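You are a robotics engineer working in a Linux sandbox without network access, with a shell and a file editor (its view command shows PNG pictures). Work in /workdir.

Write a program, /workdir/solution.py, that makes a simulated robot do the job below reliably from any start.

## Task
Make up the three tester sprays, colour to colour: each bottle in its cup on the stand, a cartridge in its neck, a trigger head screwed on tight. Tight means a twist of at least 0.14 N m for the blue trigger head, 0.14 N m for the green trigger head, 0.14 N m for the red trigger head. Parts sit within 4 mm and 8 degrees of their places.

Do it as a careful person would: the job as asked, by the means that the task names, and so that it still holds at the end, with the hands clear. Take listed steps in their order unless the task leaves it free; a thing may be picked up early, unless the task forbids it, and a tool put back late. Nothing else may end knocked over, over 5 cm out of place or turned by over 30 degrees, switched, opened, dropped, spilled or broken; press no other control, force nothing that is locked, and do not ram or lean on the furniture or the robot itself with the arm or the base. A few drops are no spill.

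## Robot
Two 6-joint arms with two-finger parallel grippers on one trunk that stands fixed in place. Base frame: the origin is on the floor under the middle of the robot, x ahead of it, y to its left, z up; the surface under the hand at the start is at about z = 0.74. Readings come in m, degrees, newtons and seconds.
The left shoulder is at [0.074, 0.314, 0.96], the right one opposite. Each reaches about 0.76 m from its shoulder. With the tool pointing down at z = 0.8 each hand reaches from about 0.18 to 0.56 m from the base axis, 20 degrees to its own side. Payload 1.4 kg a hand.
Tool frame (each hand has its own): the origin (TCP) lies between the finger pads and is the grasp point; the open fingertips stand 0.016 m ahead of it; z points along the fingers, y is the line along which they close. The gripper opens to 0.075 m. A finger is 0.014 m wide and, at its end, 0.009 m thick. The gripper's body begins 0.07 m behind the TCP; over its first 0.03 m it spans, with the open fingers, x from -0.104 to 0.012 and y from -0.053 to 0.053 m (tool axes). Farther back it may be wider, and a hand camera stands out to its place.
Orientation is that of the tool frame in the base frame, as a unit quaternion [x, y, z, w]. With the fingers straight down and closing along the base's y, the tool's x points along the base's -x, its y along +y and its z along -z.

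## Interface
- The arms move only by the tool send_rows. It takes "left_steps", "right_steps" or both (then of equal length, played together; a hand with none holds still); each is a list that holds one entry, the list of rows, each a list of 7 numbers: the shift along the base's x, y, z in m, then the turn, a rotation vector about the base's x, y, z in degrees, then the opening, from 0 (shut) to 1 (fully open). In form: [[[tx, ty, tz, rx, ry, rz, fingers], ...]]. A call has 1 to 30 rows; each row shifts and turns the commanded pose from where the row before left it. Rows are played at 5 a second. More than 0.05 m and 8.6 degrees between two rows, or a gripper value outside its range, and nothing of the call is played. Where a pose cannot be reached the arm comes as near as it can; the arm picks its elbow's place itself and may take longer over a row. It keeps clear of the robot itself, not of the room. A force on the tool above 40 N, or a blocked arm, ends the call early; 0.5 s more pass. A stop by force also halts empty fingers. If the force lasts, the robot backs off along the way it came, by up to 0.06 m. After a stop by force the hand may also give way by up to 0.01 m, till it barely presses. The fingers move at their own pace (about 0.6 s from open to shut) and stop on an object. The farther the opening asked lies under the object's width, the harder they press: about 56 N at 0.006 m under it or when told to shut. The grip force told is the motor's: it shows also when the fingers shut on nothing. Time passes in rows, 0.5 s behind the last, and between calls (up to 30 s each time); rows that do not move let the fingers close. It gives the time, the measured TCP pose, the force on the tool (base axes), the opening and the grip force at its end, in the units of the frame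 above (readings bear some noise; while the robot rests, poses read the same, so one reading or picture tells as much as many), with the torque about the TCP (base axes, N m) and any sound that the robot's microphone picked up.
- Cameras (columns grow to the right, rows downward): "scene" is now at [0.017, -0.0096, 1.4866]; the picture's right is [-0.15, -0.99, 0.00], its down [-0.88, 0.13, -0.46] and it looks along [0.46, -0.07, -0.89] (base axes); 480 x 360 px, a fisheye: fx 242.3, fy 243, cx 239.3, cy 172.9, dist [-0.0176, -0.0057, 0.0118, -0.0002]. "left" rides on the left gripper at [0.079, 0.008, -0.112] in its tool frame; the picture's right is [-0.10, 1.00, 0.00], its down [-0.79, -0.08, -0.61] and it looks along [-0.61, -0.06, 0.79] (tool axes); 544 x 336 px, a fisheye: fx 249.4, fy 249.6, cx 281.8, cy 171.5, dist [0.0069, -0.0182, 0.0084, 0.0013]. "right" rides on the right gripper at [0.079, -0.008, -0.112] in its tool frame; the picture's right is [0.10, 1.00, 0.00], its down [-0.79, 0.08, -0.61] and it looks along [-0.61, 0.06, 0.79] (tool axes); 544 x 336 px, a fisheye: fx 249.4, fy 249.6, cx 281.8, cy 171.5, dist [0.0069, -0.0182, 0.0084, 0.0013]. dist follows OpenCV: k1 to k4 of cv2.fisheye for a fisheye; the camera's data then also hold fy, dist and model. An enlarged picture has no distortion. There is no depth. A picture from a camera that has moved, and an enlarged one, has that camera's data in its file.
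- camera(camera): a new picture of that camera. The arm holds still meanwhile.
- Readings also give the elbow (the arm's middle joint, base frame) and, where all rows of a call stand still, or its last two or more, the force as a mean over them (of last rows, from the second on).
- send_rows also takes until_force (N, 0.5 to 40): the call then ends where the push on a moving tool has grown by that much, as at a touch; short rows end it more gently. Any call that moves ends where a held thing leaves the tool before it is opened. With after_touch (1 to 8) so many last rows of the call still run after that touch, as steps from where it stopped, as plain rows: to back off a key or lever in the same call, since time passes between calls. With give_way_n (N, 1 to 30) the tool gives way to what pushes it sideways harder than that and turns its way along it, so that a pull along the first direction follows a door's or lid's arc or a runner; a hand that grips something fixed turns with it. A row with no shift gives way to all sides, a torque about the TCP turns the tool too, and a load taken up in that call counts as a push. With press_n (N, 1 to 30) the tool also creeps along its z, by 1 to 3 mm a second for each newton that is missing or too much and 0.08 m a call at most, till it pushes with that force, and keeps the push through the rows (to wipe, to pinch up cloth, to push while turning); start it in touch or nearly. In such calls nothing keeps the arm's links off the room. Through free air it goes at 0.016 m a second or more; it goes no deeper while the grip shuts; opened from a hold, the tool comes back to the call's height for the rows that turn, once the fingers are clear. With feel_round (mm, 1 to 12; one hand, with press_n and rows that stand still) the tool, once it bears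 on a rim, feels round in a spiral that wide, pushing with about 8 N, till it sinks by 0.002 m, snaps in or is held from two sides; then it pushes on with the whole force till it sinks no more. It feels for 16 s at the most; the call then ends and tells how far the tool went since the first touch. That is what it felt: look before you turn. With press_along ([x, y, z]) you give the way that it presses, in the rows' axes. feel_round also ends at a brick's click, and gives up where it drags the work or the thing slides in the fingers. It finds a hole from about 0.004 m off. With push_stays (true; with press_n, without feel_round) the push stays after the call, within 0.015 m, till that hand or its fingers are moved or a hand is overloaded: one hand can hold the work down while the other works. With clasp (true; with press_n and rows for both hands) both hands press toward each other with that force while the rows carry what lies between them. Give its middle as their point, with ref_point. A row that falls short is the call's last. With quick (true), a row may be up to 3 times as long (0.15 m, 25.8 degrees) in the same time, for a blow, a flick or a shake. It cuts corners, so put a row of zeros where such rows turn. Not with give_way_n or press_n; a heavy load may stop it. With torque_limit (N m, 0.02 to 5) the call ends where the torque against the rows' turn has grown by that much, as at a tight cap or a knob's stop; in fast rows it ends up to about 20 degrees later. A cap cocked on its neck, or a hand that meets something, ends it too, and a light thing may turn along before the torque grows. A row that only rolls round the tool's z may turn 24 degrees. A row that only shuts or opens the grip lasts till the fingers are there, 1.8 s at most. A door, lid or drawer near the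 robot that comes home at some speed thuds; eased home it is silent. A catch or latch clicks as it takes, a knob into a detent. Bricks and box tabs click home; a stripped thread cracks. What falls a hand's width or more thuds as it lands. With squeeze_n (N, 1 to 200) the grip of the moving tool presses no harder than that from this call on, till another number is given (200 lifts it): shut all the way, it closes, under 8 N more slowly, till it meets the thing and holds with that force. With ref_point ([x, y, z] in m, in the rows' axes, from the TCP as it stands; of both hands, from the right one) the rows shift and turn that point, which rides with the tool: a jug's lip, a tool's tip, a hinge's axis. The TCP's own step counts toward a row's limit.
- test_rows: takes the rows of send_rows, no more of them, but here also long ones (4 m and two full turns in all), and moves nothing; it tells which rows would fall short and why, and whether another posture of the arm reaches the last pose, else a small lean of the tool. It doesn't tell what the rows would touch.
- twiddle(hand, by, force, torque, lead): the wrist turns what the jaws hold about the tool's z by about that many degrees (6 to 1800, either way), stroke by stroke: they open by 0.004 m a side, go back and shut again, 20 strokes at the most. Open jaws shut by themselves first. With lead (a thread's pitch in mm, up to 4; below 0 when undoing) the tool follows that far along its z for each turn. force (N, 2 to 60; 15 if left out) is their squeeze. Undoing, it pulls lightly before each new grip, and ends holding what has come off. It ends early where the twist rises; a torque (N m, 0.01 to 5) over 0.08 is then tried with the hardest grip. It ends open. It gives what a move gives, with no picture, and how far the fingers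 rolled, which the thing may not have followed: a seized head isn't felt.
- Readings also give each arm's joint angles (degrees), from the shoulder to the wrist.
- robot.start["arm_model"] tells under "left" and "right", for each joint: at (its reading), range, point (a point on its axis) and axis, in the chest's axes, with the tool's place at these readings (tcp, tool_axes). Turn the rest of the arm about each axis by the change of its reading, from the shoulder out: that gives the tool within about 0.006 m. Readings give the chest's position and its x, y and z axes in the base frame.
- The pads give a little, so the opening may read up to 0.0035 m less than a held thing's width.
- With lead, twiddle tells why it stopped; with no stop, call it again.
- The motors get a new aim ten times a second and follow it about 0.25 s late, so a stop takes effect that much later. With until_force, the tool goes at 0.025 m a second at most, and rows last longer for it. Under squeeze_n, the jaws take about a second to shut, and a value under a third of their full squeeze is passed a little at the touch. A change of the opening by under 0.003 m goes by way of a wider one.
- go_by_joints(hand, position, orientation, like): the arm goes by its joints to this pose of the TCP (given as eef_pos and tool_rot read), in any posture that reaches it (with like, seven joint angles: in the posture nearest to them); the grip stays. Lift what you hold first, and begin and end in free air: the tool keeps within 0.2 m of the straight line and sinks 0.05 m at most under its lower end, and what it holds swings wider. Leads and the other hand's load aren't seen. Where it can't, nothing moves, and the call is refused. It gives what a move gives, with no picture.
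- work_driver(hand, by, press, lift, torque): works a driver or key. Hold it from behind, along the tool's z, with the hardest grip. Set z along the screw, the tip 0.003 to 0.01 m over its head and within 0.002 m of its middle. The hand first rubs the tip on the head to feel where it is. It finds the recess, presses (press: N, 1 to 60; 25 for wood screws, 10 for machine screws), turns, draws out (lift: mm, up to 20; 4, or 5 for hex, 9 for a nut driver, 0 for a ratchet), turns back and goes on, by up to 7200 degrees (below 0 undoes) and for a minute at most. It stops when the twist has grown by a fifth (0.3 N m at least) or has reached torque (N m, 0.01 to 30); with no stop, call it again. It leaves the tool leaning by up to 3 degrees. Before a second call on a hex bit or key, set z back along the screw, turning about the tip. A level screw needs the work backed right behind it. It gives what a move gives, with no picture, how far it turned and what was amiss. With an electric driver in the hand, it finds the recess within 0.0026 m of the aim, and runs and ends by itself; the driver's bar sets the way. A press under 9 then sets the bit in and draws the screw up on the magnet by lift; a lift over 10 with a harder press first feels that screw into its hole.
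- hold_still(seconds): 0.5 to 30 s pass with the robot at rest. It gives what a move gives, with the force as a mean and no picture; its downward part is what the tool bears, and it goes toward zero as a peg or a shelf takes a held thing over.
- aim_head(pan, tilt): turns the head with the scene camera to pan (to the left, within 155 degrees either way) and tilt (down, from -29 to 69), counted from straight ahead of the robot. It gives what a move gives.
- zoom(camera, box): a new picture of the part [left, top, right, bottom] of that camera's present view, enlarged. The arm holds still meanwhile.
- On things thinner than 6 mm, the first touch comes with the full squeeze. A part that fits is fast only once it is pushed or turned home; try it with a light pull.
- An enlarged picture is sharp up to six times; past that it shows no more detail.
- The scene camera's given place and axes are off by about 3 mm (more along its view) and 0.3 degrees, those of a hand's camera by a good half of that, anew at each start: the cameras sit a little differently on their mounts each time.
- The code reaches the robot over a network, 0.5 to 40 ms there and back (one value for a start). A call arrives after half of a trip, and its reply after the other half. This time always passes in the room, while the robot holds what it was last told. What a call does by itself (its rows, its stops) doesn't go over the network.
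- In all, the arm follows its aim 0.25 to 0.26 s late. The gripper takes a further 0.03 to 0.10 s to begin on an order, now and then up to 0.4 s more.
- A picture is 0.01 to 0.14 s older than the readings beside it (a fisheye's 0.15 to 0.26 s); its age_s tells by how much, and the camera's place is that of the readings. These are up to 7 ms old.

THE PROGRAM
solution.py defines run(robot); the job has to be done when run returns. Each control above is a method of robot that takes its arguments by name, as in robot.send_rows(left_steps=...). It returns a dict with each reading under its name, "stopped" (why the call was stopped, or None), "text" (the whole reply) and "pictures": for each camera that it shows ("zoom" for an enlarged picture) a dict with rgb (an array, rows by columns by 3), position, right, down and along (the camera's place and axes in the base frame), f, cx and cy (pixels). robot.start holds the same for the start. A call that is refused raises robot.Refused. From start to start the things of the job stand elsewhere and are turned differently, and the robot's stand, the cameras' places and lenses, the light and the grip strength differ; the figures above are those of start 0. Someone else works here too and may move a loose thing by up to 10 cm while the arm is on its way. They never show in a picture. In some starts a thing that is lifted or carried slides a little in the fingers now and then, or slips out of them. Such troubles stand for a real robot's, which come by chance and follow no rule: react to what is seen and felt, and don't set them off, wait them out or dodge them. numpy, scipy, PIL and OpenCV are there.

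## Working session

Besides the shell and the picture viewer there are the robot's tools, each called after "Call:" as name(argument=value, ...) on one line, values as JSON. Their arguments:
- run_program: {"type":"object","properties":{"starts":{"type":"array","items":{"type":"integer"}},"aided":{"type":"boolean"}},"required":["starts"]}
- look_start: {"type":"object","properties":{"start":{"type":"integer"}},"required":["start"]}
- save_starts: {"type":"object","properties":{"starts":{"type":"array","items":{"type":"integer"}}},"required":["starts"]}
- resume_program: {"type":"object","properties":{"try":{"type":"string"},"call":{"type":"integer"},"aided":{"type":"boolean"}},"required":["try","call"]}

Start 0 reads:
clock: 0.0
left_eef_pos: [0.2265, 0.5052, 1.0342]
left_tool_rot: [-0.007, 1.0, 0.02, 0.007]
left_force: [-0.3, -0.1, -0.1]
left_ft_torque: [0.01, -0.01, -0.03]
left_finger_gap: 0.0752
left_grasp_force: 0.1
left_joint angles: [-43.7, 4.0, 0.0, 88.0, 85.9, 91.1, -42.9]
left_elbow: [0.0871, 0.327, 1.2198]
right_eef_pos: [0.3901, -0.2203, 0.8852]
right_tool_rot: [-0.004, 1.0, 0.011, 0.009]
right_force: [0.4, -0.2, -0.1]
right_ft_torque: [0.04, -0.05, 0.01]
right_finger_gap: 0.0752
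right_grasp_force: 0.0
right_joint angles: [11.6, 25.9, 0.0, 94.3, 58.6, 88.9, 11.2]
right_elbow: [0.1915, -0.2744, 1.1958]
chest position: [0.0002, 0.0001, 0.96]
chest axes: [[1.0, 0.0, 0.0], [0.0, 1.0, 0.0], [0.0, 0.0, 1.0]]
head pan, tilt: [-8.7, 62.6]
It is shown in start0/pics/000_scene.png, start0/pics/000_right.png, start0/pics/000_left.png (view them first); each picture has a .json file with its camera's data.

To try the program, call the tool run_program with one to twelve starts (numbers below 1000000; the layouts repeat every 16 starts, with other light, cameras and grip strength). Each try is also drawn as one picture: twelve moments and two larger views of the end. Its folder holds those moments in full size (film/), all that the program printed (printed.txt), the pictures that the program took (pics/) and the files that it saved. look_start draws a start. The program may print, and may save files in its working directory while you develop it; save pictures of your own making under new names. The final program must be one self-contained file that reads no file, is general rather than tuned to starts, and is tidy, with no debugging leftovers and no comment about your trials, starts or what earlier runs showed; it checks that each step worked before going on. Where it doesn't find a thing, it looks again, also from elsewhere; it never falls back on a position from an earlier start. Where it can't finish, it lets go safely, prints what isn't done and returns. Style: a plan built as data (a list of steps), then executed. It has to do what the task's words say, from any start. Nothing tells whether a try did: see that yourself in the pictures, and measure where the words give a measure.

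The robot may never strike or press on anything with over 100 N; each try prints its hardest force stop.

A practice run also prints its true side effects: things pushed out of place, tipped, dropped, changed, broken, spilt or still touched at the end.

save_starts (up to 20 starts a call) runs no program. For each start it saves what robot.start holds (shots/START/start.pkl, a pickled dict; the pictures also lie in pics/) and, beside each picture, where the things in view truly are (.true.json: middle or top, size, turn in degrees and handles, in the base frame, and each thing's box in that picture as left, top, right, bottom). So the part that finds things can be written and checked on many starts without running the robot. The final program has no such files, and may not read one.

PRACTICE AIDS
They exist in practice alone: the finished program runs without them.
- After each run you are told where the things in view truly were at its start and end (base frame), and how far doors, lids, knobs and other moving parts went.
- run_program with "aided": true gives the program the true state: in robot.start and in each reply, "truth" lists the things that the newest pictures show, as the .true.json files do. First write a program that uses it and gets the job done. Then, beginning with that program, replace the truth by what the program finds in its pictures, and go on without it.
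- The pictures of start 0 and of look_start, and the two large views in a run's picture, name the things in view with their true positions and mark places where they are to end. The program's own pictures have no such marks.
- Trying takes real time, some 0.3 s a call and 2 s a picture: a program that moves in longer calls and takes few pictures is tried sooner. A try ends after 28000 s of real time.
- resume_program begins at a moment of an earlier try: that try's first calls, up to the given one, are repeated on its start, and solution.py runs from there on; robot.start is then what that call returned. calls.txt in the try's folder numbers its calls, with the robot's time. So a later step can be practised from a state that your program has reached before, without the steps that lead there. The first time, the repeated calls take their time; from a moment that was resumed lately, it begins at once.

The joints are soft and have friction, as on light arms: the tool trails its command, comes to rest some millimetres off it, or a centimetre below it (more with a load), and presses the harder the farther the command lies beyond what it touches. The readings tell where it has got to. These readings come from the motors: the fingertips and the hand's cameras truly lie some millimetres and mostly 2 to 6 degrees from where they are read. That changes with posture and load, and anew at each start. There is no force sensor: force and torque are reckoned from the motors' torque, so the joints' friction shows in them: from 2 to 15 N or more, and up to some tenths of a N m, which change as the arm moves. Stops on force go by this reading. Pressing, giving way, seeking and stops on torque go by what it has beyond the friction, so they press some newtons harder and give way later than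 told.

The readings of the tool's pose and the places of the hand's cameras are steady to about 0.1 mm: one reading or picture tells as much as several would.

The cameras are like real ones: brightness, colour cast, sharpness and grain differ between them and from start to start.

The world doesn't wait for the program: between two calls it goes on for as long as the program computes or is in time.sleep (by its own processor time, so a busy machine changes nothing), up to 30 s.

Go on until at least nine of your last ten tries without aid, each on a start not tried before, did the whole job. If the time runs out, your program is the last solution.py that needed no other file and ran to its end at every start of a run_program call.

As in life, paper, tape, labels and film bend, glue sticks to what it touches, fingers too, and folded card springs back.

```bash
cd /workdir; ls -laR . | head -50; for f in start0/pics/*.json; do echo $f; cat $f; echo; done; nproc; free -g; python3 -c "import cv2, numpy, scipy; print(cv2.__version__, numpy.__version__, scipy.__version__)"
```

```text
.:
total 16
drwxr-xr-x  4 agent agent 4096 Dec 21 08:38 .
drwxr-xr-x 22 root  root  4096 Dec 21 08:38 ..
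drwxr-xr-x  2 agent agent 4096 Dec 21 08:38 pics
drwxr-xr-x  3 agent agent 4096 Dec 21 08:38 start0

./pics:
total 8
drwxr-xr-x 2 agent agent 4096 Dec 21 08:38 .
drwxr-xr-x 4 agent agent 4096 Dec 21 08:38 ..

./start0:
total 12
drwxr-xr-x 3 agent agent 4096 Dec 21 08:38 .
drwxr-xr-x 4 agent agent 4096 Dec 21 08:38 ..
drwxr-xr-x 2 agent agent 4096 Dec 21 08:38 pics

./start0/pics:
total 764
drwxr-xr-x 2 agent agent   4096 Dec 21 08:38 .
drwxr-xr-x 3 agent agent   4096 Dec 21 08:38 ..
-rw-r--r-- 1 agent agent    271 Jan  1  1970 000_left.json
-rw-r--r-- 1 agent agent 258817 Jan  1  1970 000_left.png
-rw-r--r-- 1 agent agent    273 Jan  1  1970 000_right.json
-rw-r--r-- 1 agent agent 241633 Jan  1  1970 000_right.png
-rw-r--r-- 1 agent agent    277 Jan  1  1970 000_scene.json
-rw-r--r-- 1 agent agent 254401 Jan  1  1970 000_scene.png
start0/pics/000_left.json
{"position": [0.1461, 0.5065, 1.1454], "right": [0.0818, 0.9958, 0.0406], "down": [0.7803, -0.0893, 0.619], "along": [0.62, -0.019, -0.7844], "f": 249.4, "cx": 281.8, "cy": 171.5, "fy": 249.6, "dist": [0.0069, -0.0182, 0.0084, 0.0013], "model": "fisheye", "age_s": 0.188}
start0/pics/000_right.json
{"position": [0.3086, -0.231, 0.996], "right": [-0.1059, 0.9941, 0.0205], "down": [0.7759, 0.0697, 0.6271], "along": [0.6219, 0.0822, -0.7787], "f": 249.4, "cx": 281.8, "cy": 171.5, "fy": 249.6, "dist": [0.0069, -0.0182, 0.0084, 0.0013], "model": "fisheye", "age_s": 0.218}
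start0/pics/000_scene.json
{"position": [0.017, -0.0096, 1.4866], "right": [-0.1518, -0.9884, 0.0], "down": [-0.8772, 0.1347, -0.4608], "along": [0.4555, -0.0699, -0.8875], "f": 242.3, "cx": 239.3, "cy": 172.9, "fy": 243.0, "dist": [-0.0176, -0.0057, 0.0118, -0.0002], "model": "fisheye", "age_s": 0.169}
2
               total        used        free      shared  buff/cache   available
Mem:               3           0           3           0           0           3
Swap:              0           0           0
4.12.0 2.3.5 1.16.1
```

View /workdir/start0/pics/000_scene.png

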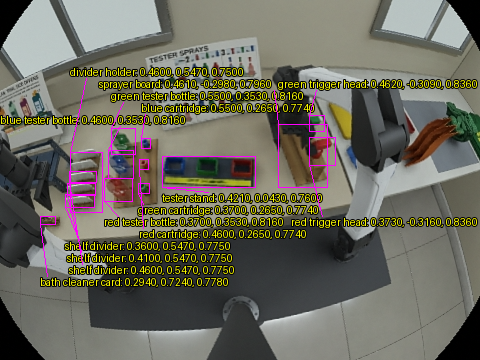

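View /workdir/start0/pics/000_right.png

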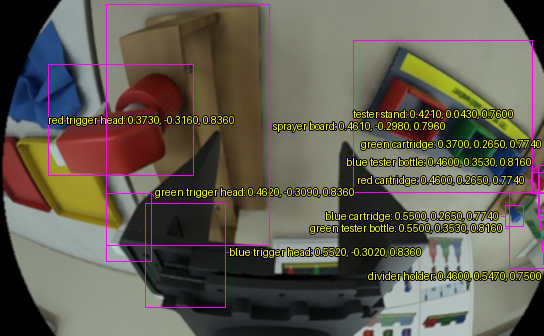

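View /workdir/start0/pics/000_left.png

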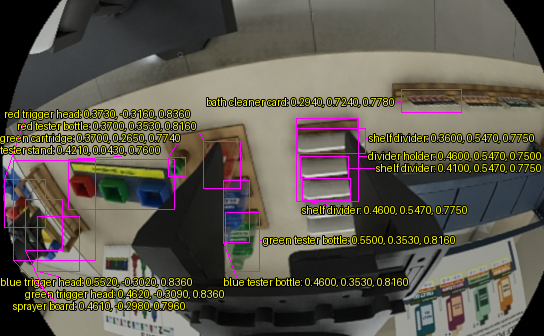

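Call:
save_starts(starts=[0,1,2,3,4,5,6,7,8,9,10,11,12,13,14,15])

```text
shots/0: start.pkl, pics/000_scene.true.json, pics/000_right.true.json, pics/000_left.true.json
shots/1: start.pkl, pics/000_scene.true.json, pics/000_right.true.json, pics/000_left.true.json
shots/2: start.pkl, pics/000_scene.true.json, pics/000_right.true.json, pics/000_left.true.json
shots/3: start.pkl, pics/000_scene.true.json, pics/000_right.true.json, pics/000_left.true.json
shots/4: start.pkl, pics/000_scene.true.json, pics/000_right.true.json, pics/000_left.true.json
shots/5: start.pkl, pics/000_scene.true.json, pics/000_right.true.json, pics/000_left.true.json
shots/6: start.pkl, pics/000_scene.true.json, pics/000_right.true.json, pics/000_left.true.json
shots/7: start.pkl, pics/000_scene.true.json, pics/000_right.true.json, pics/000_left.true.json
shots/8: start.pkl, pics/000_scene.true.json, pics/000_right.true.json, pics/000_left.true.json
shots/9: start.pkl, pics/000_scene.true.json, pics/000_right.true.json, pics/000_left.true.json
shots/10: start.pkl, pics/000_scene.true.json, pics/000_right.true.json, pics/000_left.true.json
shots/11: start.pkl, pics/000_scene.true.json, pics/000_right.true.json, pics/000_left.true.json
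shots/12: start.pkl, pics/000_scene.true.json, pics/000_right.true.json, pics/000_left.true.json
shots/13: start.pkl, pics/000_scene.true.json, pics/000_right.true.json, pics/000_left.true.json
shots/14: start.pkl, pics/000_scene.true.json, pics/000_right.true.json, pics/000_left.true.json
shots/15: start.pkl, pics/000_scene.true.json, pics/000_right.true.json, pics/000_left.true.json
```

Call:
look_start(start=1)

```text
clock: 0.0
left_eef_pos: [0.2303, 0.4998, 1.0314]
left_tool_rot: [-0.008, 1.0, 0.013, 0.003]
left_force: [-0.2, 0.3, -0.1]
left_ft_torque: [0.03, -0.03, 0.02]
left_finger_gap: 0.0749
left_grasp_force: 0.1
left_joint angles: [-42.6, 4.6, 0.0, 88.0, 86.2, 90.9, -41.7]
left_elbow: [0.0913, 0.3263, 1.2237]
right_eef_pos: [0.3799, -0.4076, 0.8817]
right_tool_rot: [-0.004, 1.0, -0.001, 0.005]
right_force: [-0.9, -0.1, 0.6]
right_ft_torque: [0.01, -0.05, -0.02]
right_finger_gap: 0.0751
right_grasp_force: 0.2
right_joint angles: [-16.4, 26.0, 0.0, 95.0, 58.3, 90.0, -16.9]
right_elbow: [0.1913, -0.3373, 1.1994]
chest position: [0.0001, -0.0, 0.9599]
chest axes: [[1.0, 0.0, 0.0], [0.0, 1.0, 0.0], [0.0, 0.0, 1.0]]
head pan, tilt: [24.1, 54.9]
pictures: runs/002_start1/pics/000_scene.png, runs/002_start1/pics/000_right.png, runs/002_start1/pics/000_left.png
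```

```bash
cd /workdir; ls -R shots/0 runs; cat shots/0/pics/000_scene.true.json; python3 -c "
import pickle
d=pickle.load(open('shots/0/start.pkl','rb'))
for k,v in d.items():
    if k=='pictures':
        for c,p in v.items(): print(c,{a:(b if a!='rgb' else b.shape) for a,b in p.items()})
    else: print(k,':',v)
"
```

```text
runs:
002_start1

runs/002_start1:
pics

runs/002_start1/pics:
000_left.json
000_left.png
000_right.json
000_right.png
000_scene.json
000_scene.png

shots/0:
pics
start.pkl

shots/0/pics:
000_left.json
000_left.png
000_left.true.json
000_right.json
000_right.png
000_right.true.json
000_scene.json
000_scene.png
000_scene.true.json
{"time_s": 0.0, "things": [{"name": "tester stand", "centre": [0.421, 0.043, 0.76], "size": [0.32, 0.11, 0.041], "yaw": -101.0, "tilt": 0, "foot_top_z": [0.74, 0.781], "box": [162, 156, 255, 187]}, {"name": "blue tester bottle", "centre": [0.46, 0.353, 0.816], "size": [0.055, 0.04, 0.136], "yaw": -90.0, "tilt": 0, "foot_top_z": [0.748, 0.884], "box": [108, 150, 133, 178]}, {"name": "blue cartridge", "centre": [0.55, 0.265, 0.774], "size": [0.025, 0.025, 0.053], "yaw": -90.0, "tilt": 0, "foot_top_z": [0.748, 0.801], "box": [141, 138, 150, 148]}, {"name": "green tester bottle", "centre": [0.55, 0.353, 0.816], "size": [0.055, 0.04, 0.136], "yaw": -90.0, "tilt": 0, "foot_top_z": [0.748, 0.884], "box": [111, 128, 135, 154]}, {"name": "green cartridge", "centre": [0.37, 0.265, 0.774], "size": [0.025, 0.025, 0.053], "yaw": -90.0, "tilt": 0, "foot_top_z": [0.748, 0.801], "box": [138, 183, 149, 193]}, {"name": "red tester bottle", "centre": [0.37, 0.353, 0.816], "size": [0.055, 0.04, 0.136], "yaw": -90.0, "tilt": 0, "foot_top_z": [0.748, 0.884], "box": [104, 178, 132, 201]}, {"name": "red cartridge", "centre": [0.46, 0.265, 0.774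], "size": [0.025, 0.025, 0.053], "yaw": -90.0, "tilt": 0, "foot_top_z": [0.748, 0.801], "box": [139, 159, 148, 169]}, {"name": "blue trigger head", "centre": [0.552, -0.302, 0.836], "size": [0.036, 0.072, 0.165], "yaw": 5.0, "tilt": 0, "foot_top_z": [0.754, 0.919]}, {"name": "green trigger head", "centre": [0.462, -0.309, 0.836], "size": [0.036, 0.072, 0.165], "yaw": 5.0, "tilt": 0, "foot_top_z": [0.754, 0.919], "box": [309, 115, 324, 131]}, {"name": "red trigger head", "centre": [0.373, -0.316, 0.836], "size": [0.036, 0.072, 0.165], "yaw": 5.0, "tilt": 0, "foot_top_z": [0.754, 0.919], "box": [309, 137, 335, 165]}, {"name": "sprayer board", "centre": [0.461, -0.298, 0.796], "size": [0.12, 0.28, 0.112], "yaw": -85.0, "tilt": 0, "foot_top_z": [0.74, 0.852], "box": [278, 124, 327, 187]}, {"name": "shelf divider", "centre": [0.36, 0.547, 0.775], "size": [0.005, 0.111, 0.055], "yaw": 0.0, "tilt": 0, "foot_top_z": [0.748, 0.803], "box": [65, 194, 94, 207]}, {"name": "shelf divider", "centre": [0.41, 0.547, 0.775], "size": [0.005, 0.111, 0.055], "yaw": 0.0, "tilt": 0, "foot_top_z": [0.748, 0.803], "box": [67, 183, 95, 195]}, {"name": "shelf divider", "centre": [0.46, 0.547, 0.775], "size": [0.005, 0.111, 0.055], "yaw": 0.0, "tilt": 0, "foot_top_z": [0.748, 0.803], "box": [69, 171, 96, 182]}, {"name": "bath cleaner card", "centre": [0.294, 0.724, 0.778], "size": [0.09, 0.064, 0.001], "yaw": -90.0, "tilt": 91, "foot_top_z": [0.746, 0.81], "box": [40, 216, 55, 224]}, {"name": "divider holder", "centre": [0.46, 0.547, 0.75], "size": [0.11, 0.24, 0.02], "yaw": -90.0, "tilt": 0, "foot_top_z": [0.74, 0.76], "box": [70, 152, 102, 212]}]}stopped : None
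text : clock: 0.0
left_eef_pos: [0.2265, 0.5052, 1.0342]
left_tool_rot: [-0.007, 1.0, 0.02, 0.007]
left_force: [-0.3, -0.1, -0.1]
left_ft_torque: [0.01, -0.01, -0.03]
left_finger_gap: 0.0752
left_grasp_force: 0.1
left_joint angles: [-43.7, 4.0, 0.0, 88.0, 85.9, 91.1, -42.9]
left_elbow: [0.0871, 0.327, 1.2198]
right_eef_pos: [0.3901, -0.2203, 0.8852]
right_tool_rot: [-0.004, 1.0, 0.011, 0.009]
right_force: [0.4, -0.2, -0.1]
right_ft_torque: [0.04, -0.05, 0.01]
right_finger_gap: 0.0752
right_grasp_force: 0.0
right_joint angles: [11.6, 25.9, 0.0, 94.3, 58.6, 88.9, 11.2]
right_elbow: [0.1915, -0.2744, 1.1958]
chest position: [0.0002, 0.0001, 0.96]
chest axes: [[1.0, 0.0, 0.0], [0.0, 1.0, 0.0], [0.0, 0.0, 1.0]]
head pan, tilt: [-8.7, 62.6]
clock : 0.0
left_eef_pos : [0.2265, 0.5052, 1.0342]
left_tool_rot : [-0.007, 1.0, 0.02, 0.007]
left_force : [-0.3, -0.1, -0.1]
left_ft_torque : [0.01, -0.01, -0.03]
left_finger_gap : 0.0752
left_grasp_force : 0.1
left_joint angles : [-43.7, 4.0, 0.0, 88.0, 85.9, 91.1, -42.9]
left_elbow : [0.0871, 0.327, 1.2198]
right_eef_pos : [0.3901, -0.2203, 0.8852]
right_tool_rot : [-0.004, 1.0, 0.011, 0.009]
right_force : [0.4, -0.2, -0.1]
right_ft_torque : [0.04, -0.05, 0.01]
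right_finger_gap : 0.0752
right_grasp_force : 0.0
right_joint angles : [11.6, 25.9, 0.0, 94.3, 58.6, 88.9, 11.2]
right_elbow : [0.1915, -0.2744, 1.1958]
chest position : [0.0002, 0.0001, 0.96]
chest axes : [[1.0, 0.0, 0.0], [0.0, 1.0, 0.0], [0.0, 0.0, 1.0]]
head pan, tilt : [-8.7, 62.6]
scene {'position': array([ 0.017 , -0.0096,  1.4866]), 'right': array([-0.1518, -0.9884,  0.    ]), 'down': array([-0.8772,  0.1347, -0.4608]), 'along': array([ 0.4555, -0.0699, -0.8875]), 'f': 242.3, 'cx': 239.3, 'cy': 172.9, 'fy': 243.0, 'dist': array([-0.0176, -0.0057,  0.0118, -0.0002]), 'model': 'fisheye', 'age_s': 0.169, 'rgb': (360, 480, 3)}
right {'position': array([ 0.3086, -0.231 ,  0.996 ]), 'right': array([-0.1059,  0.9941,  0.0205]), 'down': array([0.7759, 0.0697, 0.6271]), 'along': array([ 0.6219,  0.0822, -0.7787]), 'f': 249.4, 'cx': 281.8, 'cy': 171.5, 'fy': 249.6, 'dist': array([ 0.0069, -0.0182,  0.0084,  0.0013]), 'model': 'fisheye', 'age_s': 0.218, 'rgb': (336, 544, 3)}
left {'position': array([0.1461, 0.5065, 1.1454]), 'right': array([0.0818, 0.9958, 0.0406]), 'down': array([ 0.7803, -0.0893,  0.619 ]), 'along': array([ 0.62  , -0.019 , -0.7844]), 'f': 249.4, 'cx': 281.8, 'cy': 171.5, 'fy': 249.6, 'dist': array([ 0.0069, -0.0182,  0.0084,  0.0013]), 'model': 'fisheye', 'age_s': 0.188, 'rgb': (336, 544, 3)}
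arm_model : {'left': {'at': [-43.72, 3.97, 0.0, 87.99, 85.89, 91.13, -42.92], 'range': [[-148.0, 173.0], [-88.0, 118.0], [0.0, 0.0], [2.0, 175.0], [-88.0, 88.0], [2.0, 178.0], [-118.0, 118.0]], 'point': [[0.06, 0.3, -0.0409], [0.0745, 0.3138, 0.0], [0.0745, 0.3138, 0.0], [0.0877, 0.3264, 0.2634], [0.2661, 0.4971, 0.315], [0.2966, 0.5263, 0.2425], [0.2686, 0.5005, 0.2057]], 'axis': [[0.0, 0.0, -1.0], [-0.6911, 0.7227, 0.0], [0.0, 0.0, 0.0], [-0.6911, 0.7227, 0.0], [-0.6911, 0.7227, 0.0], [0.7222, 0.6907, 0.0376], [-0.0135, -0.0403, 0.9991]], 'slides': [False, False, False, False, False, False, False], 'tcp': [0.2264, 0.5051, 0.0742], 'tool_axes': [[-0.9998, -0.0141, -0.0141], [-0.0147, 0.9991, 0.0401], [0.0135, 0.0403, -0.9991]]}, 'right': {'at': [11.59, 25.91, 0.0, 94.29, 58.56, 88.91, 11.18], 'range': [[-148.0, 173.0], [-88.0, 118.0], [0.0, 0.0], [2.0, 175.0], [-88.0, 88.0], [2.0, 178.0], [-118.0, 118.0]], 'point': [[0.06, -0.3, -0.0409], [0.0796, -0.296, 0.0], [0.0796, -0.296, 0.0], [0.1926, -0.2728, 0.2375], [0.4296, -0.2242, 0.1661], [0.4699, -0.2159, 0.093], [0.4318, -0.2231, 0.0568]], 'axis': [[0.0, 0.0, 1.0], [-0.2009, 0.9796, 0.0], [0.0, 0.0, 0.0], [-0.2009, 0.9796, 0.0], [-0.2009, 0.9796, 0.0], [-0.9794, -0.2009, -0.0217], [0.0175, 0.023, -0.9996]], 'slides': [False, False, False, False, False, False, False], 'tcp': [0.3901, -0.2204, -0.0749], 'tool_axes': [[-0.9998, -0.0073, -0.0176], [-0.0077, 0.9997, 0.0228], [0.0175, 0.023, -0.9996]]}}
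```

View /workdir/runs/002_start1/pics/000_scene.png

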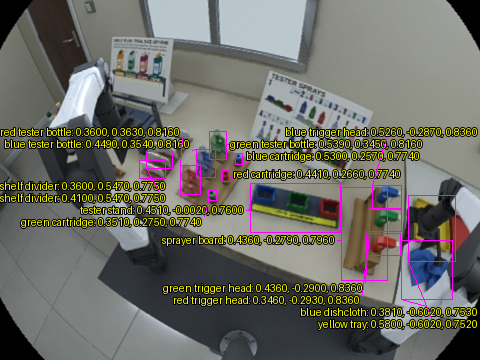

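```bash
cd /workdir; cat > tab.py <<'E'
import json,pickle
for s in range(16):
    T={}
    for c in ['scene','left','right']:
        for t in json.load(open(f'shots/{s}/pics/000_{c}.true.json'))['things']:
            T.setdefault(t['name'],t)
    d=pickle.load(open(f'shots/{s}/start.pkl','rb'))
    print('==',s,d['left_eef_pos'],d['right_eef_pos'],d['head pan, tilt'],d['chest position'])
    for n in sorted(T,key=lambda n:n.split()[-1]):
        if any(k in n for k in ['tester','cartridge','trigger','sprayer']):
            t=T[n]; print('   ',n,t['centre'],t['size'],t['yaw'])
    print('   other:',[ (n,T[n]['centre']) for n in T if not any(k in n for k in ['tester','cartridge','trigger','sprayer'])])
E
python3 tab.py
python3 - <<'E'
from PIL import Image
W=Image.new('RGB',(480*4,360*4))
for s in range(16):
    W.paste(Image.open(f'/workdir/shots/{s}/pics/000_scene.png'),((s%4)*480,(s//4)*360))
W.save('/tmp/all.png')
E
```

```text
== 0 [0.2265, 0.5052, 1.0342] [0.3901, -0.2203, 0.8852] [-8.7, 62.6] [0.0002, 0.0001, 0.96]
    sprayer board [0.461, -0.298, 0.796] [0.12, 0.28, 0.112] -85.0
    blue tester bottle [0.46, 0.353, 0.816] [0.055, 0.04, 0.136] -90.0
    green tester bottle [0.55, 0.353, 0.816] [0.055, 0.04, 0.136] -90.0
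    red tester bottle [0.37, 0.353, 0.816] [0.055, 0.04, 0.136] -90.0
    blue cartridge [0.55, 0.265, 0.774] [0.025, 0.025, 0.053] -90.0
    green cartridge [0.37, 0.265, 0.774] [0.025, 0.025, 0.053] -90.0
    red cartridge [0.46, 0.265, 0.774] [0.025, 0.025, 0.053] -90.0
    blue trigger head [0.552, -0.302, 0.836] [0.036, 0.072, 0.165] 5.0
    green trigger head [0.462, -0.309, 0.836] [0.036, 0.072, 0.165] 5.0
    red trigger head [0.373, -0.316, 0.836] [0.036, 0.072, 0.165] 5.0
    tester stand [0.421, 0.043, 0.76] [0.32, 0.11, 0.041] -101.0
   other: [('shelf divider', [0.36, 0.547, 0.775]), ('bath cleaner card', [0.294, 0.724, 0.778]), ('divider holder', [0.46, 0.547, 0.75])]
== 1 [0.2303, 0.4998, 1.0314] [0.3799, -0.4076, 0.8817] [24.1, 54.9] [0.0001, -0.0, 0.9599]
    sprayer board [0.436, -0.279, 0.796] [0.12, 0.28, 0.112] -88.0
    blue tester bottle [0.449, 0.354, 0.816] [0.055, 0.04, 0.136] -96.0
    green tester bottle [0.539, 0.345, 0.816] [0.055, 0.04, 0.136] -96.0
    red tester bottle [0.36, 0.363, 0.816] [0.055, 0.04, 0.136] -96.0
    blue cartridge [0.53, 0.257, 0.774] [0.025, 0.025, 0.053] -96.0
    green cartridge [0.351, 0.275, 0.774] [0.025, 0.025, 0.053] -96.0
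    red cartridge [0.441, 0.266, 0.774] [0.025, 0.025, 0.053] -96.0
    blue trigger head [0.526, -0.287, 0.836] [0.036, 0.072, 0.165] 2.0
    green trigger head [0.436, -0.29, 0.836] [0.036, 0.072, 0.165] 2.0
    red trigger head [0.346, -0.293, 0.836] [0.036, 0.072, 0.165] 2.0
    tester stand [0.451, -0.002, 0.76] [0.32, 0.11, 0.041] -81.0
   other: [('blue dishcloth', [0.381, -0.602, 0.753]), ('shelf divider', [0.36, 0.547, 0.775]), ('yellow tray', [0.58, -0.602, 0.752]), ('bath cleaner card', [0.294, 0.724, 0.778])]
== 2 [0.2145, 0.5004, 1.0306] [0.3815, -0.4064, 0.8829] [-4.5, 39.4] [0.0, -0.0, 0.9599]
    sprayer board [0.45, -0.236, 0.796] [0.12, 0.28, 0.112] -100.0
    blue tester bottle [0.464, 0.353, 0.816] [0.055, 0.04, 0.136] -91.0
    green tester bottle [0.554, 0.352, 0.816] [0.055, 0.04, 0.136] -91.0
    red tester bottle [0.374, 0.355, 0.816] [0.055, 0.04, 0.136] -91.0
    blue cartridge [0.553, 0.264, 0.774] [0.025, 0.025, 0.053] -91.0
    green cartridge [0.373, 0.267, 0.774] [0.025, 0.025, 0.053] -91.0
    red cartridge [0.463, 0.265, 0.774] [0.025, 0.025, 0.053] -91.0
    blue trigger head [0.537, -0.262, 0.836] [0.036, 0.072, 0.165] -10.0
    green trigger head [0.448, -0.247, 0.836] [0.036, 0.072, 0.165] -10.0
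    red trigger head [0.359, -0.232, 0.836] [0.036, 0.072, 0.165] -10.0
    tester stand [0.452, 0.046, 0.76] [0.32, 0.11, 0.041] -93.0
   other: [('blue dishcloth', [0.381, -0.602, 0.753]), ('shelf divider', [0.36, 0.547, 0.775]), ('yellow tray', [0.58, -0.602, 0.752]), ('bath cleaner card', [0.294, 0.724, 0.778])]
== 3 [0.2207, 0.4949, 1.0295] [0.4849, -0.1962, 0.8766] [-19.3, 49.9] [-0.0002, 0.0001, 0.9598]
    sprayer board [0.455, -0.294, 0.796] [0.12, 0.28, 0.112] -85.0
    blue tester bottle [0.46, 0.353, 0.816] [0.055, 0.04, 0.136] -90.0
    green tester bottle [0.55, 0.353, 0.816] [0.055, 0.04, 0.136] -90.0
    red tester bottle [0.37, 0.353, 0.816] [0.055, 0.04, 0.136] -90.0
    blue cartridge [0.55, 0.265, 0.774] [0.025, 0.025, 0.053] -90.0
    green cartridge [0.37, 0.265, 0.774] [0.025, 0.025, 0.053] -90.0
    red cartridge [0.46, 0.265, 0.774] [0.025, 0.025, 0.053] -90.0
    blue trigger head [0.545, -0.297, 0.836] [0.036, 0.072, 0.165] 5.0
    green trigger head [0.456, -0.305, 0.836] [0.036, 0.072, 0.165] 5.0
    red trigger head [0.366, -0.314, 0.836] [0.036, 0.072, 0.165] 5.0
    tester leaflet [0.741, -0.02, 0.873] [0.42, 0.193, 0.265] -84.0
    tester stand [0.451, 0.027, 0.76] [0.32, 0.11, 0.041] -114.0
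   other: [('shelf divider', [0.36, 0.547, 0.775]), ('bath cleaner card', [0.294, 0.724, 0.778])]
== 4 [0.2219, 0.4926, 1.0301] [0.3788, -0.4103, 0.8833] [-2.2, 65.2] [0.0001, 0.0002, 0.9599]
    sprayer board [0.457, -0.265, 0.796] [0.12, 0.28, 0.112] -95.0
    blue tester bottle [0.453, 0.354, 0.816] [0.055, 0.04, 0.136] -90.0
    green tester bottle [0.543, 0.354, 0.816] [0.055, 0.04, 0.136] -90.0
    red tester bottle [0.363, 0.354, 0.816] [0.055, 0.04, 0.136] -90.0
    blue cartridge [0.543, 0.266, 0.774] [0.025, 0.025, 0.053] -90.0
    green cartridge [0.363, 0.266, 0.774] [0.025, 0.025, 0.053] -90.0
    red cartridge [0.453, 0.266, 0.774] [0.025, 0.025, 0.053] -90.0
    blue trigger head [0.546, -0.284, 0.836] [0.036, 0.072, 0.165] -5.0
    green trigger head [0.456, -0.276, 0.836] [0.036, 0.072, 0.165] -5.0
    red trigger head [0.366, -0.269, 0.836] [0.036, 0.072, 0.165] -5.0
    tester stand [0.442, 0.005, 0.76] [0.32, 0.11, 0.041] -72.0
   other: [('blue dishcloth', [0.381, -0.602, 0.753]), ('shelf divider', [0.36, 0.547, 0.775]), ('yellow tray', [0.58, -0.602, 0.752])]
== 5 [0.3014, 0.2555, 1.0312] [0.3782, -0.4121, 0.8831] [17.5, 68.8] [-0.0, -0.0, 0.9598]
    sprayer board [0.439, -0.247, 0.796] [0.12, 0.28, 0.112] -80.0
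    blue tester bottle [0.46, 0.353, 0.816] [0.055, 0.04, 0.136] -90.0
    green tester bottle [0.55, 0.353, 0.816] [0.055, 0.04, 0.136] -90.0
    red tester bottle [0.37, 0.353, 0.816] [0.055, 0.04, 0.136] -90.0
    blue cartridge [0.55, 0.265, 0.774] [0.025, 0.025, 0.053] -90.0
    green cartridge [0.37, 0.265, 0.774] [0.025, 0.025, 0.053] -90.0
    red cartridge [0.46, 0.265, 0.774] [0.025, 0.025, 0.053] -90.0
    blue trigger head [0.53, -0.242, 0.836] [0.036, 0.072, 0.165] 10.0
    green trigger head [0.441, -0.258, 0.836] [0.036, 0.072, 0.165] 10.0
    red trigger head [0.353, -0.274, 0.836] [0.036, 0.072, 0.165] 10.0
    tester stand [0.455, 0.04, 0.76] [0.32, 0.11, 0.041] -86.0
   other: [('blue dishcloth', [0.381, -0.602, 0.753]), ('yellow tray', [0.58, -0.602, 0.752]), ('bottle board', [0.46, 0.315, 0.756]), ('shelf divider', [0.36, 0.547, 0.775])]
== 6 [0.2169, 0.4916, 1.0294] [0.3807, -0.4062, 0.8822] [18.9, 50.5] [0.0001, 0.0001, 0.9599]
    sprayer board [0.454, -0.262, 0.796] [0.12, 0.28, 0.112] -98.0
    blue tester bottle [0.443, 0.352, 0.816] [0.055, 0.04, 0.136] -100.0
    green tester bottle [0.532, 0.337, 0.816] [0.055, 0.04, 0.136] -100.0
    red tester bottle [0.354, 0.367, 0.816] [0.055, 0.04, 0.136] -100.0
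    blue cartridge [0.517, 0.251, 0.774] [0.025, 0.025, 0.053] -100.0
    green cartridge [0.34, 0.28, 0.774] [0.025, 0.025, 0.053] -100.0
    red cartridge [0.428, 0.265, 0.774] [0.025, 0.025, 0.053] -100.0
    blue trigger head [0.542, -0.285, 0.836] [0.036, 0.072, 0.165] -8.0
    green trigger head [0.452, -0.273, 0.836] [0.036, 0.072, 0.165] -8.0
    red trigger head [0.363, -0.262, 0.836] [0.036, 0.072, 0.165] -8.0
    tester stand [0.461, 0.021, 0.76] [0.32, 0.11, 0.041] -98.0
   other: [('blue dishcloth', [0.381, -0.602, 0.753]), ('shelf divider', [0.36, 0.547, 0.775]), ('yellow tray', [0.58, -0.602, 0.752]), ('bath cleaner card', [0.294, 0.724, 0.778])]
== 7 [0.2246, 0.4923, 1.03] [0.3806, -0.4059, 0.8833] [10.8, 49.0] [0.0, 0.0, 0.9599]
    sprayer board [0.461, -0.267, 0.796] [0.12, 0.28, 0.112] -96.0
    blue tester bottle [0.46, 0.353, 0.816] [0.055, 0.04, 0.136] -90.0
    green tester bottle [0.55, 0.353, 0.816] [0.055, 0.04, 0.136] -90.0
    red tester bottle [0.37, 0.353, 0.816] [0.055, 0.04, 0.136] -90.0
    blue cartridge [0.55, 0.265, 0.774] [0.025, 0.025, 0.053] -90.0
    green cartridge [0.37, 0.265, 0.774] [0.025, 0.025, 0.053] -90.0
    red cartridge [0.46, 0.265, 0.774] [0.025, 0.025, 0.053] -90.0
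    blue trigger head [0.549, -0.287, 0.836] [0.036, 0.072, 0.165] -6.0
    green trigger head [0.459, -0.278, 0.836] [0.036, 0.072, 0.165] -6.0
    red trigger head [0.37, -0.268, 0.836] [0.036, 0.072, 0.165] -6.0
    tester stand [0.456, 0.0, 0.76] [0.32, 0.11, 0.041] -94.0
   other: [('blue dishcloth', [0.381, -0.602, 0.753]), ('shelf divider', [0.36, 0.547, 0.775]), ('yellow tray', [0.58, -0.602, 0.752])]
== 8 [0.217, 0.4954, 1.0311] [0.3794, -0.4095, 0.8839] [10.9, 50.3] [0.0, 0.0002, 0.9601]
    sprayer board [0.446, -0.256, 0.796] [0.12, 0.28, 0.112] -92.0
    blue tester bottle [0.455, 0.353, 0.816] [0.055, 0.04, 0.136] -92.0
    green tester bottle [0.545, 0.351, 0.816] [0.055, 0.04, 0.136] -92.0
    red tester bottle [0.365, 0.356, 0.816] [0.055, 0.04, 0.136] -92.0
    blue cartridge [0.542, 0.263, 0.774] [0.025, 0.025, 0.053] -92.0
    green cartridge [0.362, 0.268, 0.774] [0.025, 0.025, 0.053] -92.0
    red cartridge [0.452, 0.265, 0.774] [0.025, 0.025, 0.053] -92.0
    blue trigger head [0.535, -0.27, 0.836] [0.036, 0.072, 0.165] -2.0
    green trigger head [0.445, -0.267, 0.836] [0.036, 0.072, 0.165] -2.0
    red trigger head [0.355, -0.265, 0.836] [0.036, 0.072, 0.165] -2.0
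    tester stand [0.449, 0.03, 0.76] [0.32, 0.11, 0.041] -78.0
   other: [('blue dishcloth', [0.381, -0.602, 0.753]), ('shelf divider', [0.36, 0.547, 0.775]), ('yellow tray', [0.58, -0.602, 0.752])]
== 9 [0.2139, 0.4986, 1.0294] [0.3793, -0.408, 0.8839] [-8.3, 68.8] [-0.0001, -0.0001, 0.96]
    sprayer board [0.454, -0.248, 0.796] [0.12, 0.28, 0.112] -84.0
    blue tester bottle [0.46, 0.353, 0.816] [0.055, 0.04, 0.136] -90.0
    green tester bottle [0.55, 0.353, 0.816] [0.055, 0.04, 0.136] -90.0
    red tester bottle [0.37, 0.353, 0.816] [0.055, 0.04, 0.136] -90.0
    blue cartridge [0.55, 0.265, 0.774] [0.025, 0.025, 0.053] -90.0
    green cartridge [0.37, 0.265, 0.774] [0.025, 0.025, 0.053] -90.0
    red cartridge [0.46, 0.265, 0.774] [0.025, 0.025, 0.053] -90.0
    blue trigger head [0.545, -0.25, 0.836] [0.036, 0.072, 0.165] 6.0
    green trigger head [0.455, -0.26, 0.836] [0.036, 0.072, 0.165] 6.0
    red trigger head [0.366, -0.269, 0.836] [0.036, 0.072, 0.165] 6.0
    tester stand [0.424, 0.042, 0.76] [0.32, 0.11, 0.041] -98.0
   other: [('blue dishcloth', [0.381, -0.602, 0.753]), ('shelf divider', [0.36, 0.547, 0.775]), ('yellow tray', [0.58, -0.602, 0.752]), ('bath cleaner card', [0.294, 0.724, 0.778])]
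== 10 [0.2186, 0.4911, 1.0288] [0.3714, -0.473, 0.8888] [15.6, 43.0] [-0.0001, -0.0002, 0.96]
    sprayer board [0.445, -0.293, 0.796] [0.12, 0.28, 0.112] -68.0
    blue tester bottle [0.46, 0.353, 0.816] [0.055, 0.04, 0.136] -90.0
    green tester bottle [0.55, 0.353, 0.816] [0.055, 0.04, 0.136] -90.0
    red tester bottle [0.37, 0.353, 0.816] [0.055, 0.04, 0.136] -90.0
    blue cartridge [0.55, 0.265, 0.774] [0.025, 0.025, 0.053] -90.0
    green cartridge [0.37, 0.265, 0.774] [0.025, 0.025, 0.053] -90.0
    red cartridge [0.46, 0.265, 0.774] [0.025, 0.025, 0.053] -90.0
    blue trigger head [0.533, -0.27, 0.836] [0.036, 0.072, 0.165] 22.0
    green trigger head [0.449, -0.303, 0.836] [0.036, 0.072, 0.165] 22.0
    red trigger head [0.365, -0.338, 0.836] [0.036, 0.072, 0.165] 22.0
    tester stand [0.463, 0.027, 0.76] [0.32, 0.11, 0.041] -98.0
   other: [('blue dishcloth', [0.381, -0.602, 0.753]), ('yellow tray', [0.58, -0.602, 0.752]), ('shelf divider', [0.36, 0.547, 0.775]), ('bath cleaner card', [0.294, 0.724, 0.778])]
== 11 [0.2188, 0.497, 1.0309] [0.3801, -0.4055, 0.8834] [-21.5, 64.8] [-0.0, 0.0, 0.9601]
    sprayer board [0.45, -0.259, 0.796] [0.12, 0.28, 0.112] -99.0
    blue tester bottle [0.46, 0.353, 0.816] [0.055, 0.04, 0.136] -90.0
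    green tester bottle [0.55, 0.353, 0.816] [0.055, 0.04, 0.136] -90.0
    red tester bottle [0.37, 0.353, 0.816] [0.055, 0.04, 0.136] -90.0
    blue cartridge [0.55, 0.265, 0.774] [0.025, 0.025, 0.053] -90.0
    green cartridge [0.37, 0.265, 0.774] [0.025, 0.025, 0.053] -90.0
    red cartridge [0.46, 0.265, 0.774] [0.025, 0.025, 0.053] -90.0
    blue trigger head [0.537, -0.285, 0.836] [0.036, 0.072, 0.165] -9.0
    green trigger head [0.448, -0.27, 0.836] [0.036, 0.072, 0.165] -9.0
    red trigger head [0.359, -0.255, 0.836] [0.036, 0.072, 0.165] -9.0
    tester stand [0.437, 0.025, 0.76] [0.32, 0.11, 0.041] -89.0
   other: [('blue dishcloth', [0.381, -0.602, 0.753]), ('shelf divider', [0.36, 0.547, 0.775]), ('yellow tray', [0.58, -0.602, 0.752]), ('bath cleaner card', [0.294, 0.724, 0.778])]
== 12 [0.2265, 0.4943, 1.0311] [0.3789, -0.4108, 0.8843] [-15.3, 55.5] [-0.0, -0.0002, 0.96]
    sprayer board [0.449, -0.289, 0.796] [0.12, 0.28, 0.112] -106.0
    blue tester bottle [0.46, 0.353, 0.816] [0.055, 0.04, 0.136] -90.0
    green tester bottle [0.55, 0.353, 0.816] [0.055, 0.04, 0.136] -90.0
    red tester bottle [0.37, 0.353, 0.816] [0.055, 0.04, 0.136] -90.0
    blue cartridge [0.55, 0.265, 0.774] [0.025, 0.025, 0.053] -90.0
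    green cartridge [0.37, 0.265, 0.774] [0.025, 0.025, 0.053] -90.0
    red cartridge [0.46, 0.265, 0.774] [0.025, 0.025, 0.053] -90.0
    blue trigger head [0.533, -0.324, 0.836] [0.036, 0.072, 0.165] -16.0
    green trigger head [0.446, -0.3, 0.836] [0.036, 0.072, 0.165] -16.0
    red trigger head [0.359, -0.275, 0.836] [0.036, 0.072, 0.165] -16.0
    tester stand [0.464, 0.002, 0.76] [0.32, 0.11, 0.041] -81.0
   other: [('blue dishcloth', [0.381, -0.602, 0.753]), ('shelf divider', [0.36, 0.547, 0.775]), ('yellow tray', [0.58, -0.602, 0.752]), ('bath cleaner card', [0.294, 0.724, 0.778])]
== 13 [0.2165, 0.4925, 1.0304] [0.3706, -0.4088, 0.8847] [-19.3, 68.8] [0.0, 0.0, 0.96]
    sprayer board [0.437, -0.257, 0.796] [0.12, 0.28, 0.112] -87.0
    blue tester bottle [0.46, 0.353, 0.816] [0.055, 0.04, 0.136] -90.0
    green tester bottle [0.55, 0.353, 0.816] [0.055, 0.04, 0.136] -90.0
    red tester bottle [0.37, 0.353, 0.816] [0.055, 0.04, 0.136] -90.0
    blue cartridge [0.55, 0.265, 0.774] [0.025, 0.025, 0.053] -90.0
    green cartridge [0.37, 0.265, 0.774] [0.025, 0.025, 0.053] -90.0
    red cartridge [0.46, 0.265, 0.774] [0.025, 0.025, 0.053] -90.0
    blue trigger head [0.527, -0.264, 0.836] [0.036, 0.072, 0.165] 3.0
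    green trigger head [0.437, -0.269, 0.836] [0.036, 0.072, 0.165] 3.0
    red trigger head [0.348, -0.273, 0.836] [0.036, 0.072, 0.165] 3.0
    tester stand [0.439, 0.041, 0.76] [0.32, 0.11, 0.041] -86.0
   other: [('blue dishcloth', [0.381, -0.602, 0.753]), ('shelf divider', [0.36, 0.547, 0.775]), ('yellow tray', [0.58, -0.602, 0.752]), ('bath cleaner card', [0.294, 0.724, 0.778])]
== 14 [0.2229, 0.4878, 1.0301] [0.4872, -0.2021, 0.8748] [-13.6, 67.0] [0.0, -0.0001, 0.9601]
    sprayer board [0.444, -0.3, 0.796] [0.12, 0.28, 0.112] -105.0
    blue tester bottle [0.46, 0.353, 0.816] [0.055, 0.04, 0.136] -90.0
    green tester bottle [0.55, 0.353, 0.816] [0.055, 0.04, 0.136] -90.0
    red tester bottle [0.37, 0.353, 0.816] [0.055, 0.04, 0.136] -90.0
    blue cartridge [0.55, 0.265, 0.774] [0.025, 0.025, 0.053] -90.0
    green cartridge [0.37, 0.265, 0.774] [0.025, 0.025, 0.053] -90.0
    red cartridge [0.46, 0.265, 0.774] [0.025, 0.025, 0.053] -90.0
    blue trigger head [0.528, -0.335, 0.836] [0.036, 0.072, 0.165] -15.0
    green trigger head [0.441, -0.311, 0.836] [0.036, 0.072, 0.165] -15.0
    red trigger head [0.355, -0.287, 0.836] [0.036, 0.072, 0.165] -15.0
    tester leaflet [0.736, 0.069, 0.873] [0.42, 0.193, 0.265] -93.0
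    tester stand [0.449, -0.005, 0.76] [0.32, 0.11, 0.041] -84.0
   other: [('shelf divider', [0.36, 0.547, 0.775]), ('bath cleaner card', [0.294, 0.724, 0.778])]
== 15 [0.2212, 0.4984, 1.0318] [0.3791, -0.4104, 0.8837] [-1.4, 42.3] [-0.0002, -0.0001, 0.96]
    sprayer board [0.445, -0.265, 0.796] [0.12, 0.28, 0.112] -101.0
    blue tester bottle [0.442, 0.354, 0.816] [0.055, 0.04, 0.136] -92.0
    green tester bottle [0.532, 0.35, 0.816] [0.055, 0.04, 0.136] -92.0
    red tester bottle [0.352, 0.358, 0.816] [0.055, 0.04, 0.136] -92.0
    blue cartridge [0.528, 0.262, 0.774] [0.025, 0.025, 0.053] -92.0
    green cartridge [0.349, 0.27, 0.774] [0.025, 0.025, 0.053] -92.0
    red cartridge [0.438, 0.266, 0.774] [0.025, 0.025, 0.053] -92.0
    blue trigger head [0.531, -0.293, 0.836] [0.036, 0.072, 0.165] -11.0
    green trigger head [0.443, -0.276, 0.836] [0.036, 0.072, 0.165] -11.0
    red trigger head [0.354, -0.259, 0.836] [0.036, 0.072, 0.165] -11.0
    tester stand [0.442, 0.008, 0.76] [0.32, 0.11, 0.041] -76.0
   other: [('blue dishcloth', [0.381, -0.602, 0.753]), ('shelf divider', [0.36, 0.547, 0.775]), ('yellow tray', [0.58, -0.602, 0.752]), ('bath cleaner card', [0.294, 0.724, 0.778])]
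```

View /tmp/all.png

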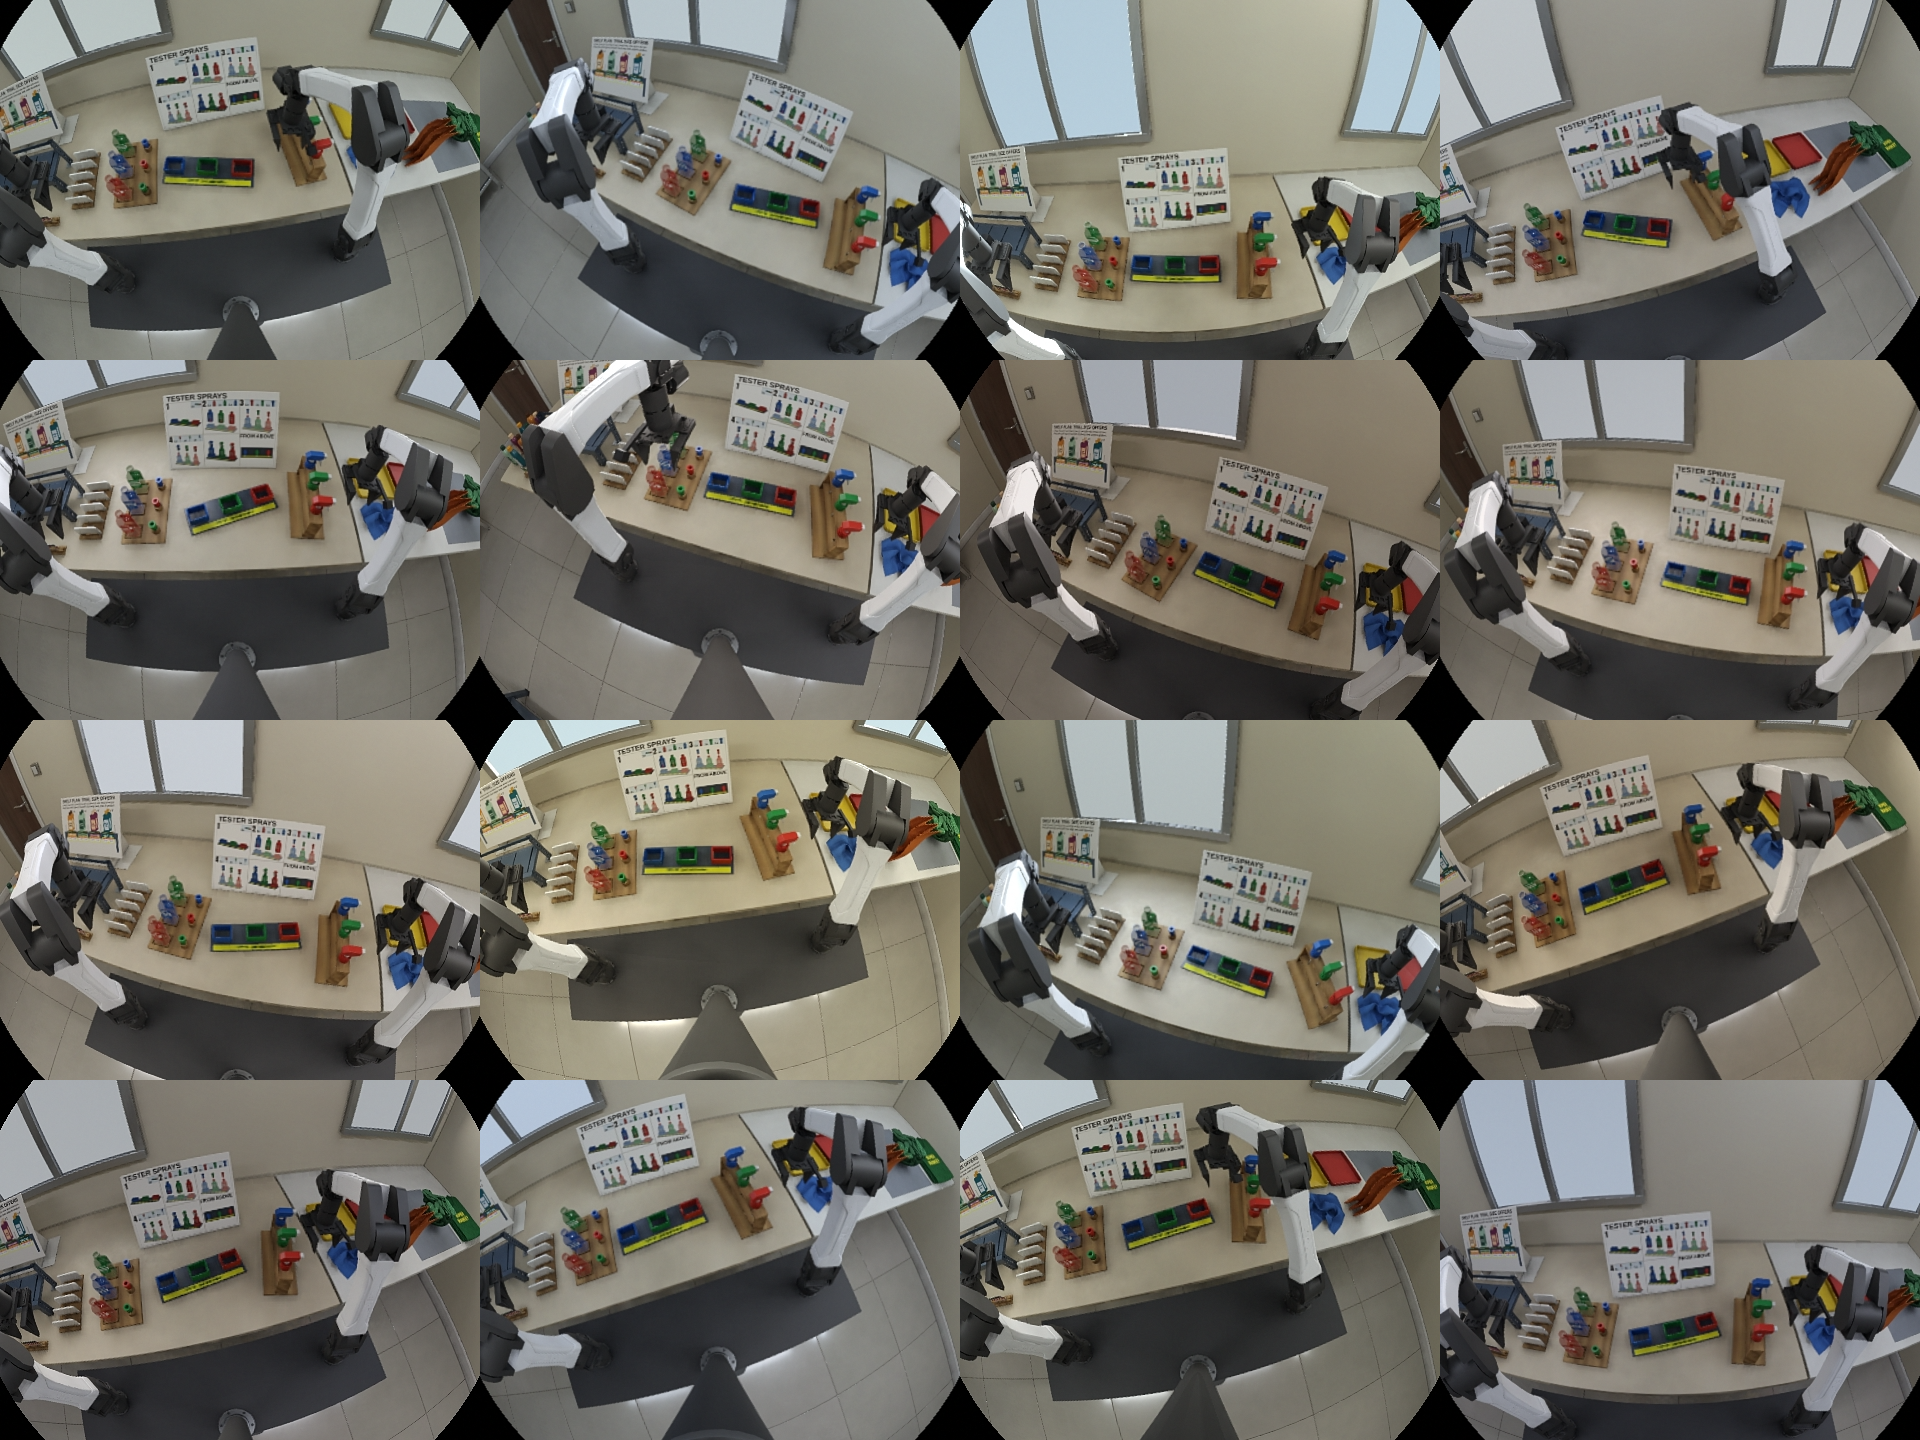

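```bash
cd /workdir; cat > solution.py <<'E'
import numpy as np, pickle, time
def px(cam,P):
    d=np.asarray(P,float)-cam['position']
    x,y,z=d@cam['right'],d@cam['down'],d@cam['along']
    r=np.hypot(x,y); th=np.arctan2(r,z); k=cam['dist']
    td=th*(1+k[0]*th**2+k[1]*th**4+k[2]*th**6+k[3]*th**8)
    return np.array([cam['cx']+cam['f']*td*x/r, cam['cy']+cam['fy']*td*y/r])
def run(robot):
    print([m for m in dir(robot) if not m.startswith('_')])
    r=robot.aim_head(pan=0,tilt=55)
    print(r['text']); print(r.keys(), r['pictures'].keys())
    r=robot.camera(camera='scene')
    cam=r['pictures']['scene']
    for P,w in [([0.74,0.0,0.87],65),([0.74,0.1,0.92],35),([0.74,-0.1,0.92],35),([0.70,0.0,0.80],45),([0.45,0.0,0.76],60),([0.45,0.31,0.8],50),([0.45,-0.27,0.83],50),([0.37,-0.27,0.87],20),([0.36,0.35,0.85],20),([0.36,0.265,0.79],20)]:
        u,v=px(cam,P)
        z=robot.zoom(camera='scene',box=[int(u-w),int(v-w*.75),int(u+w),int(v+w*.75)])
        p=z['pictures']['zoom']
        print({a:(b if a!='rgb' else b.shape) for a,b in p.items()}, z['clock'] if 'clock' in z else None)
    print(z['text'])
E
```

```text
(no output)
```

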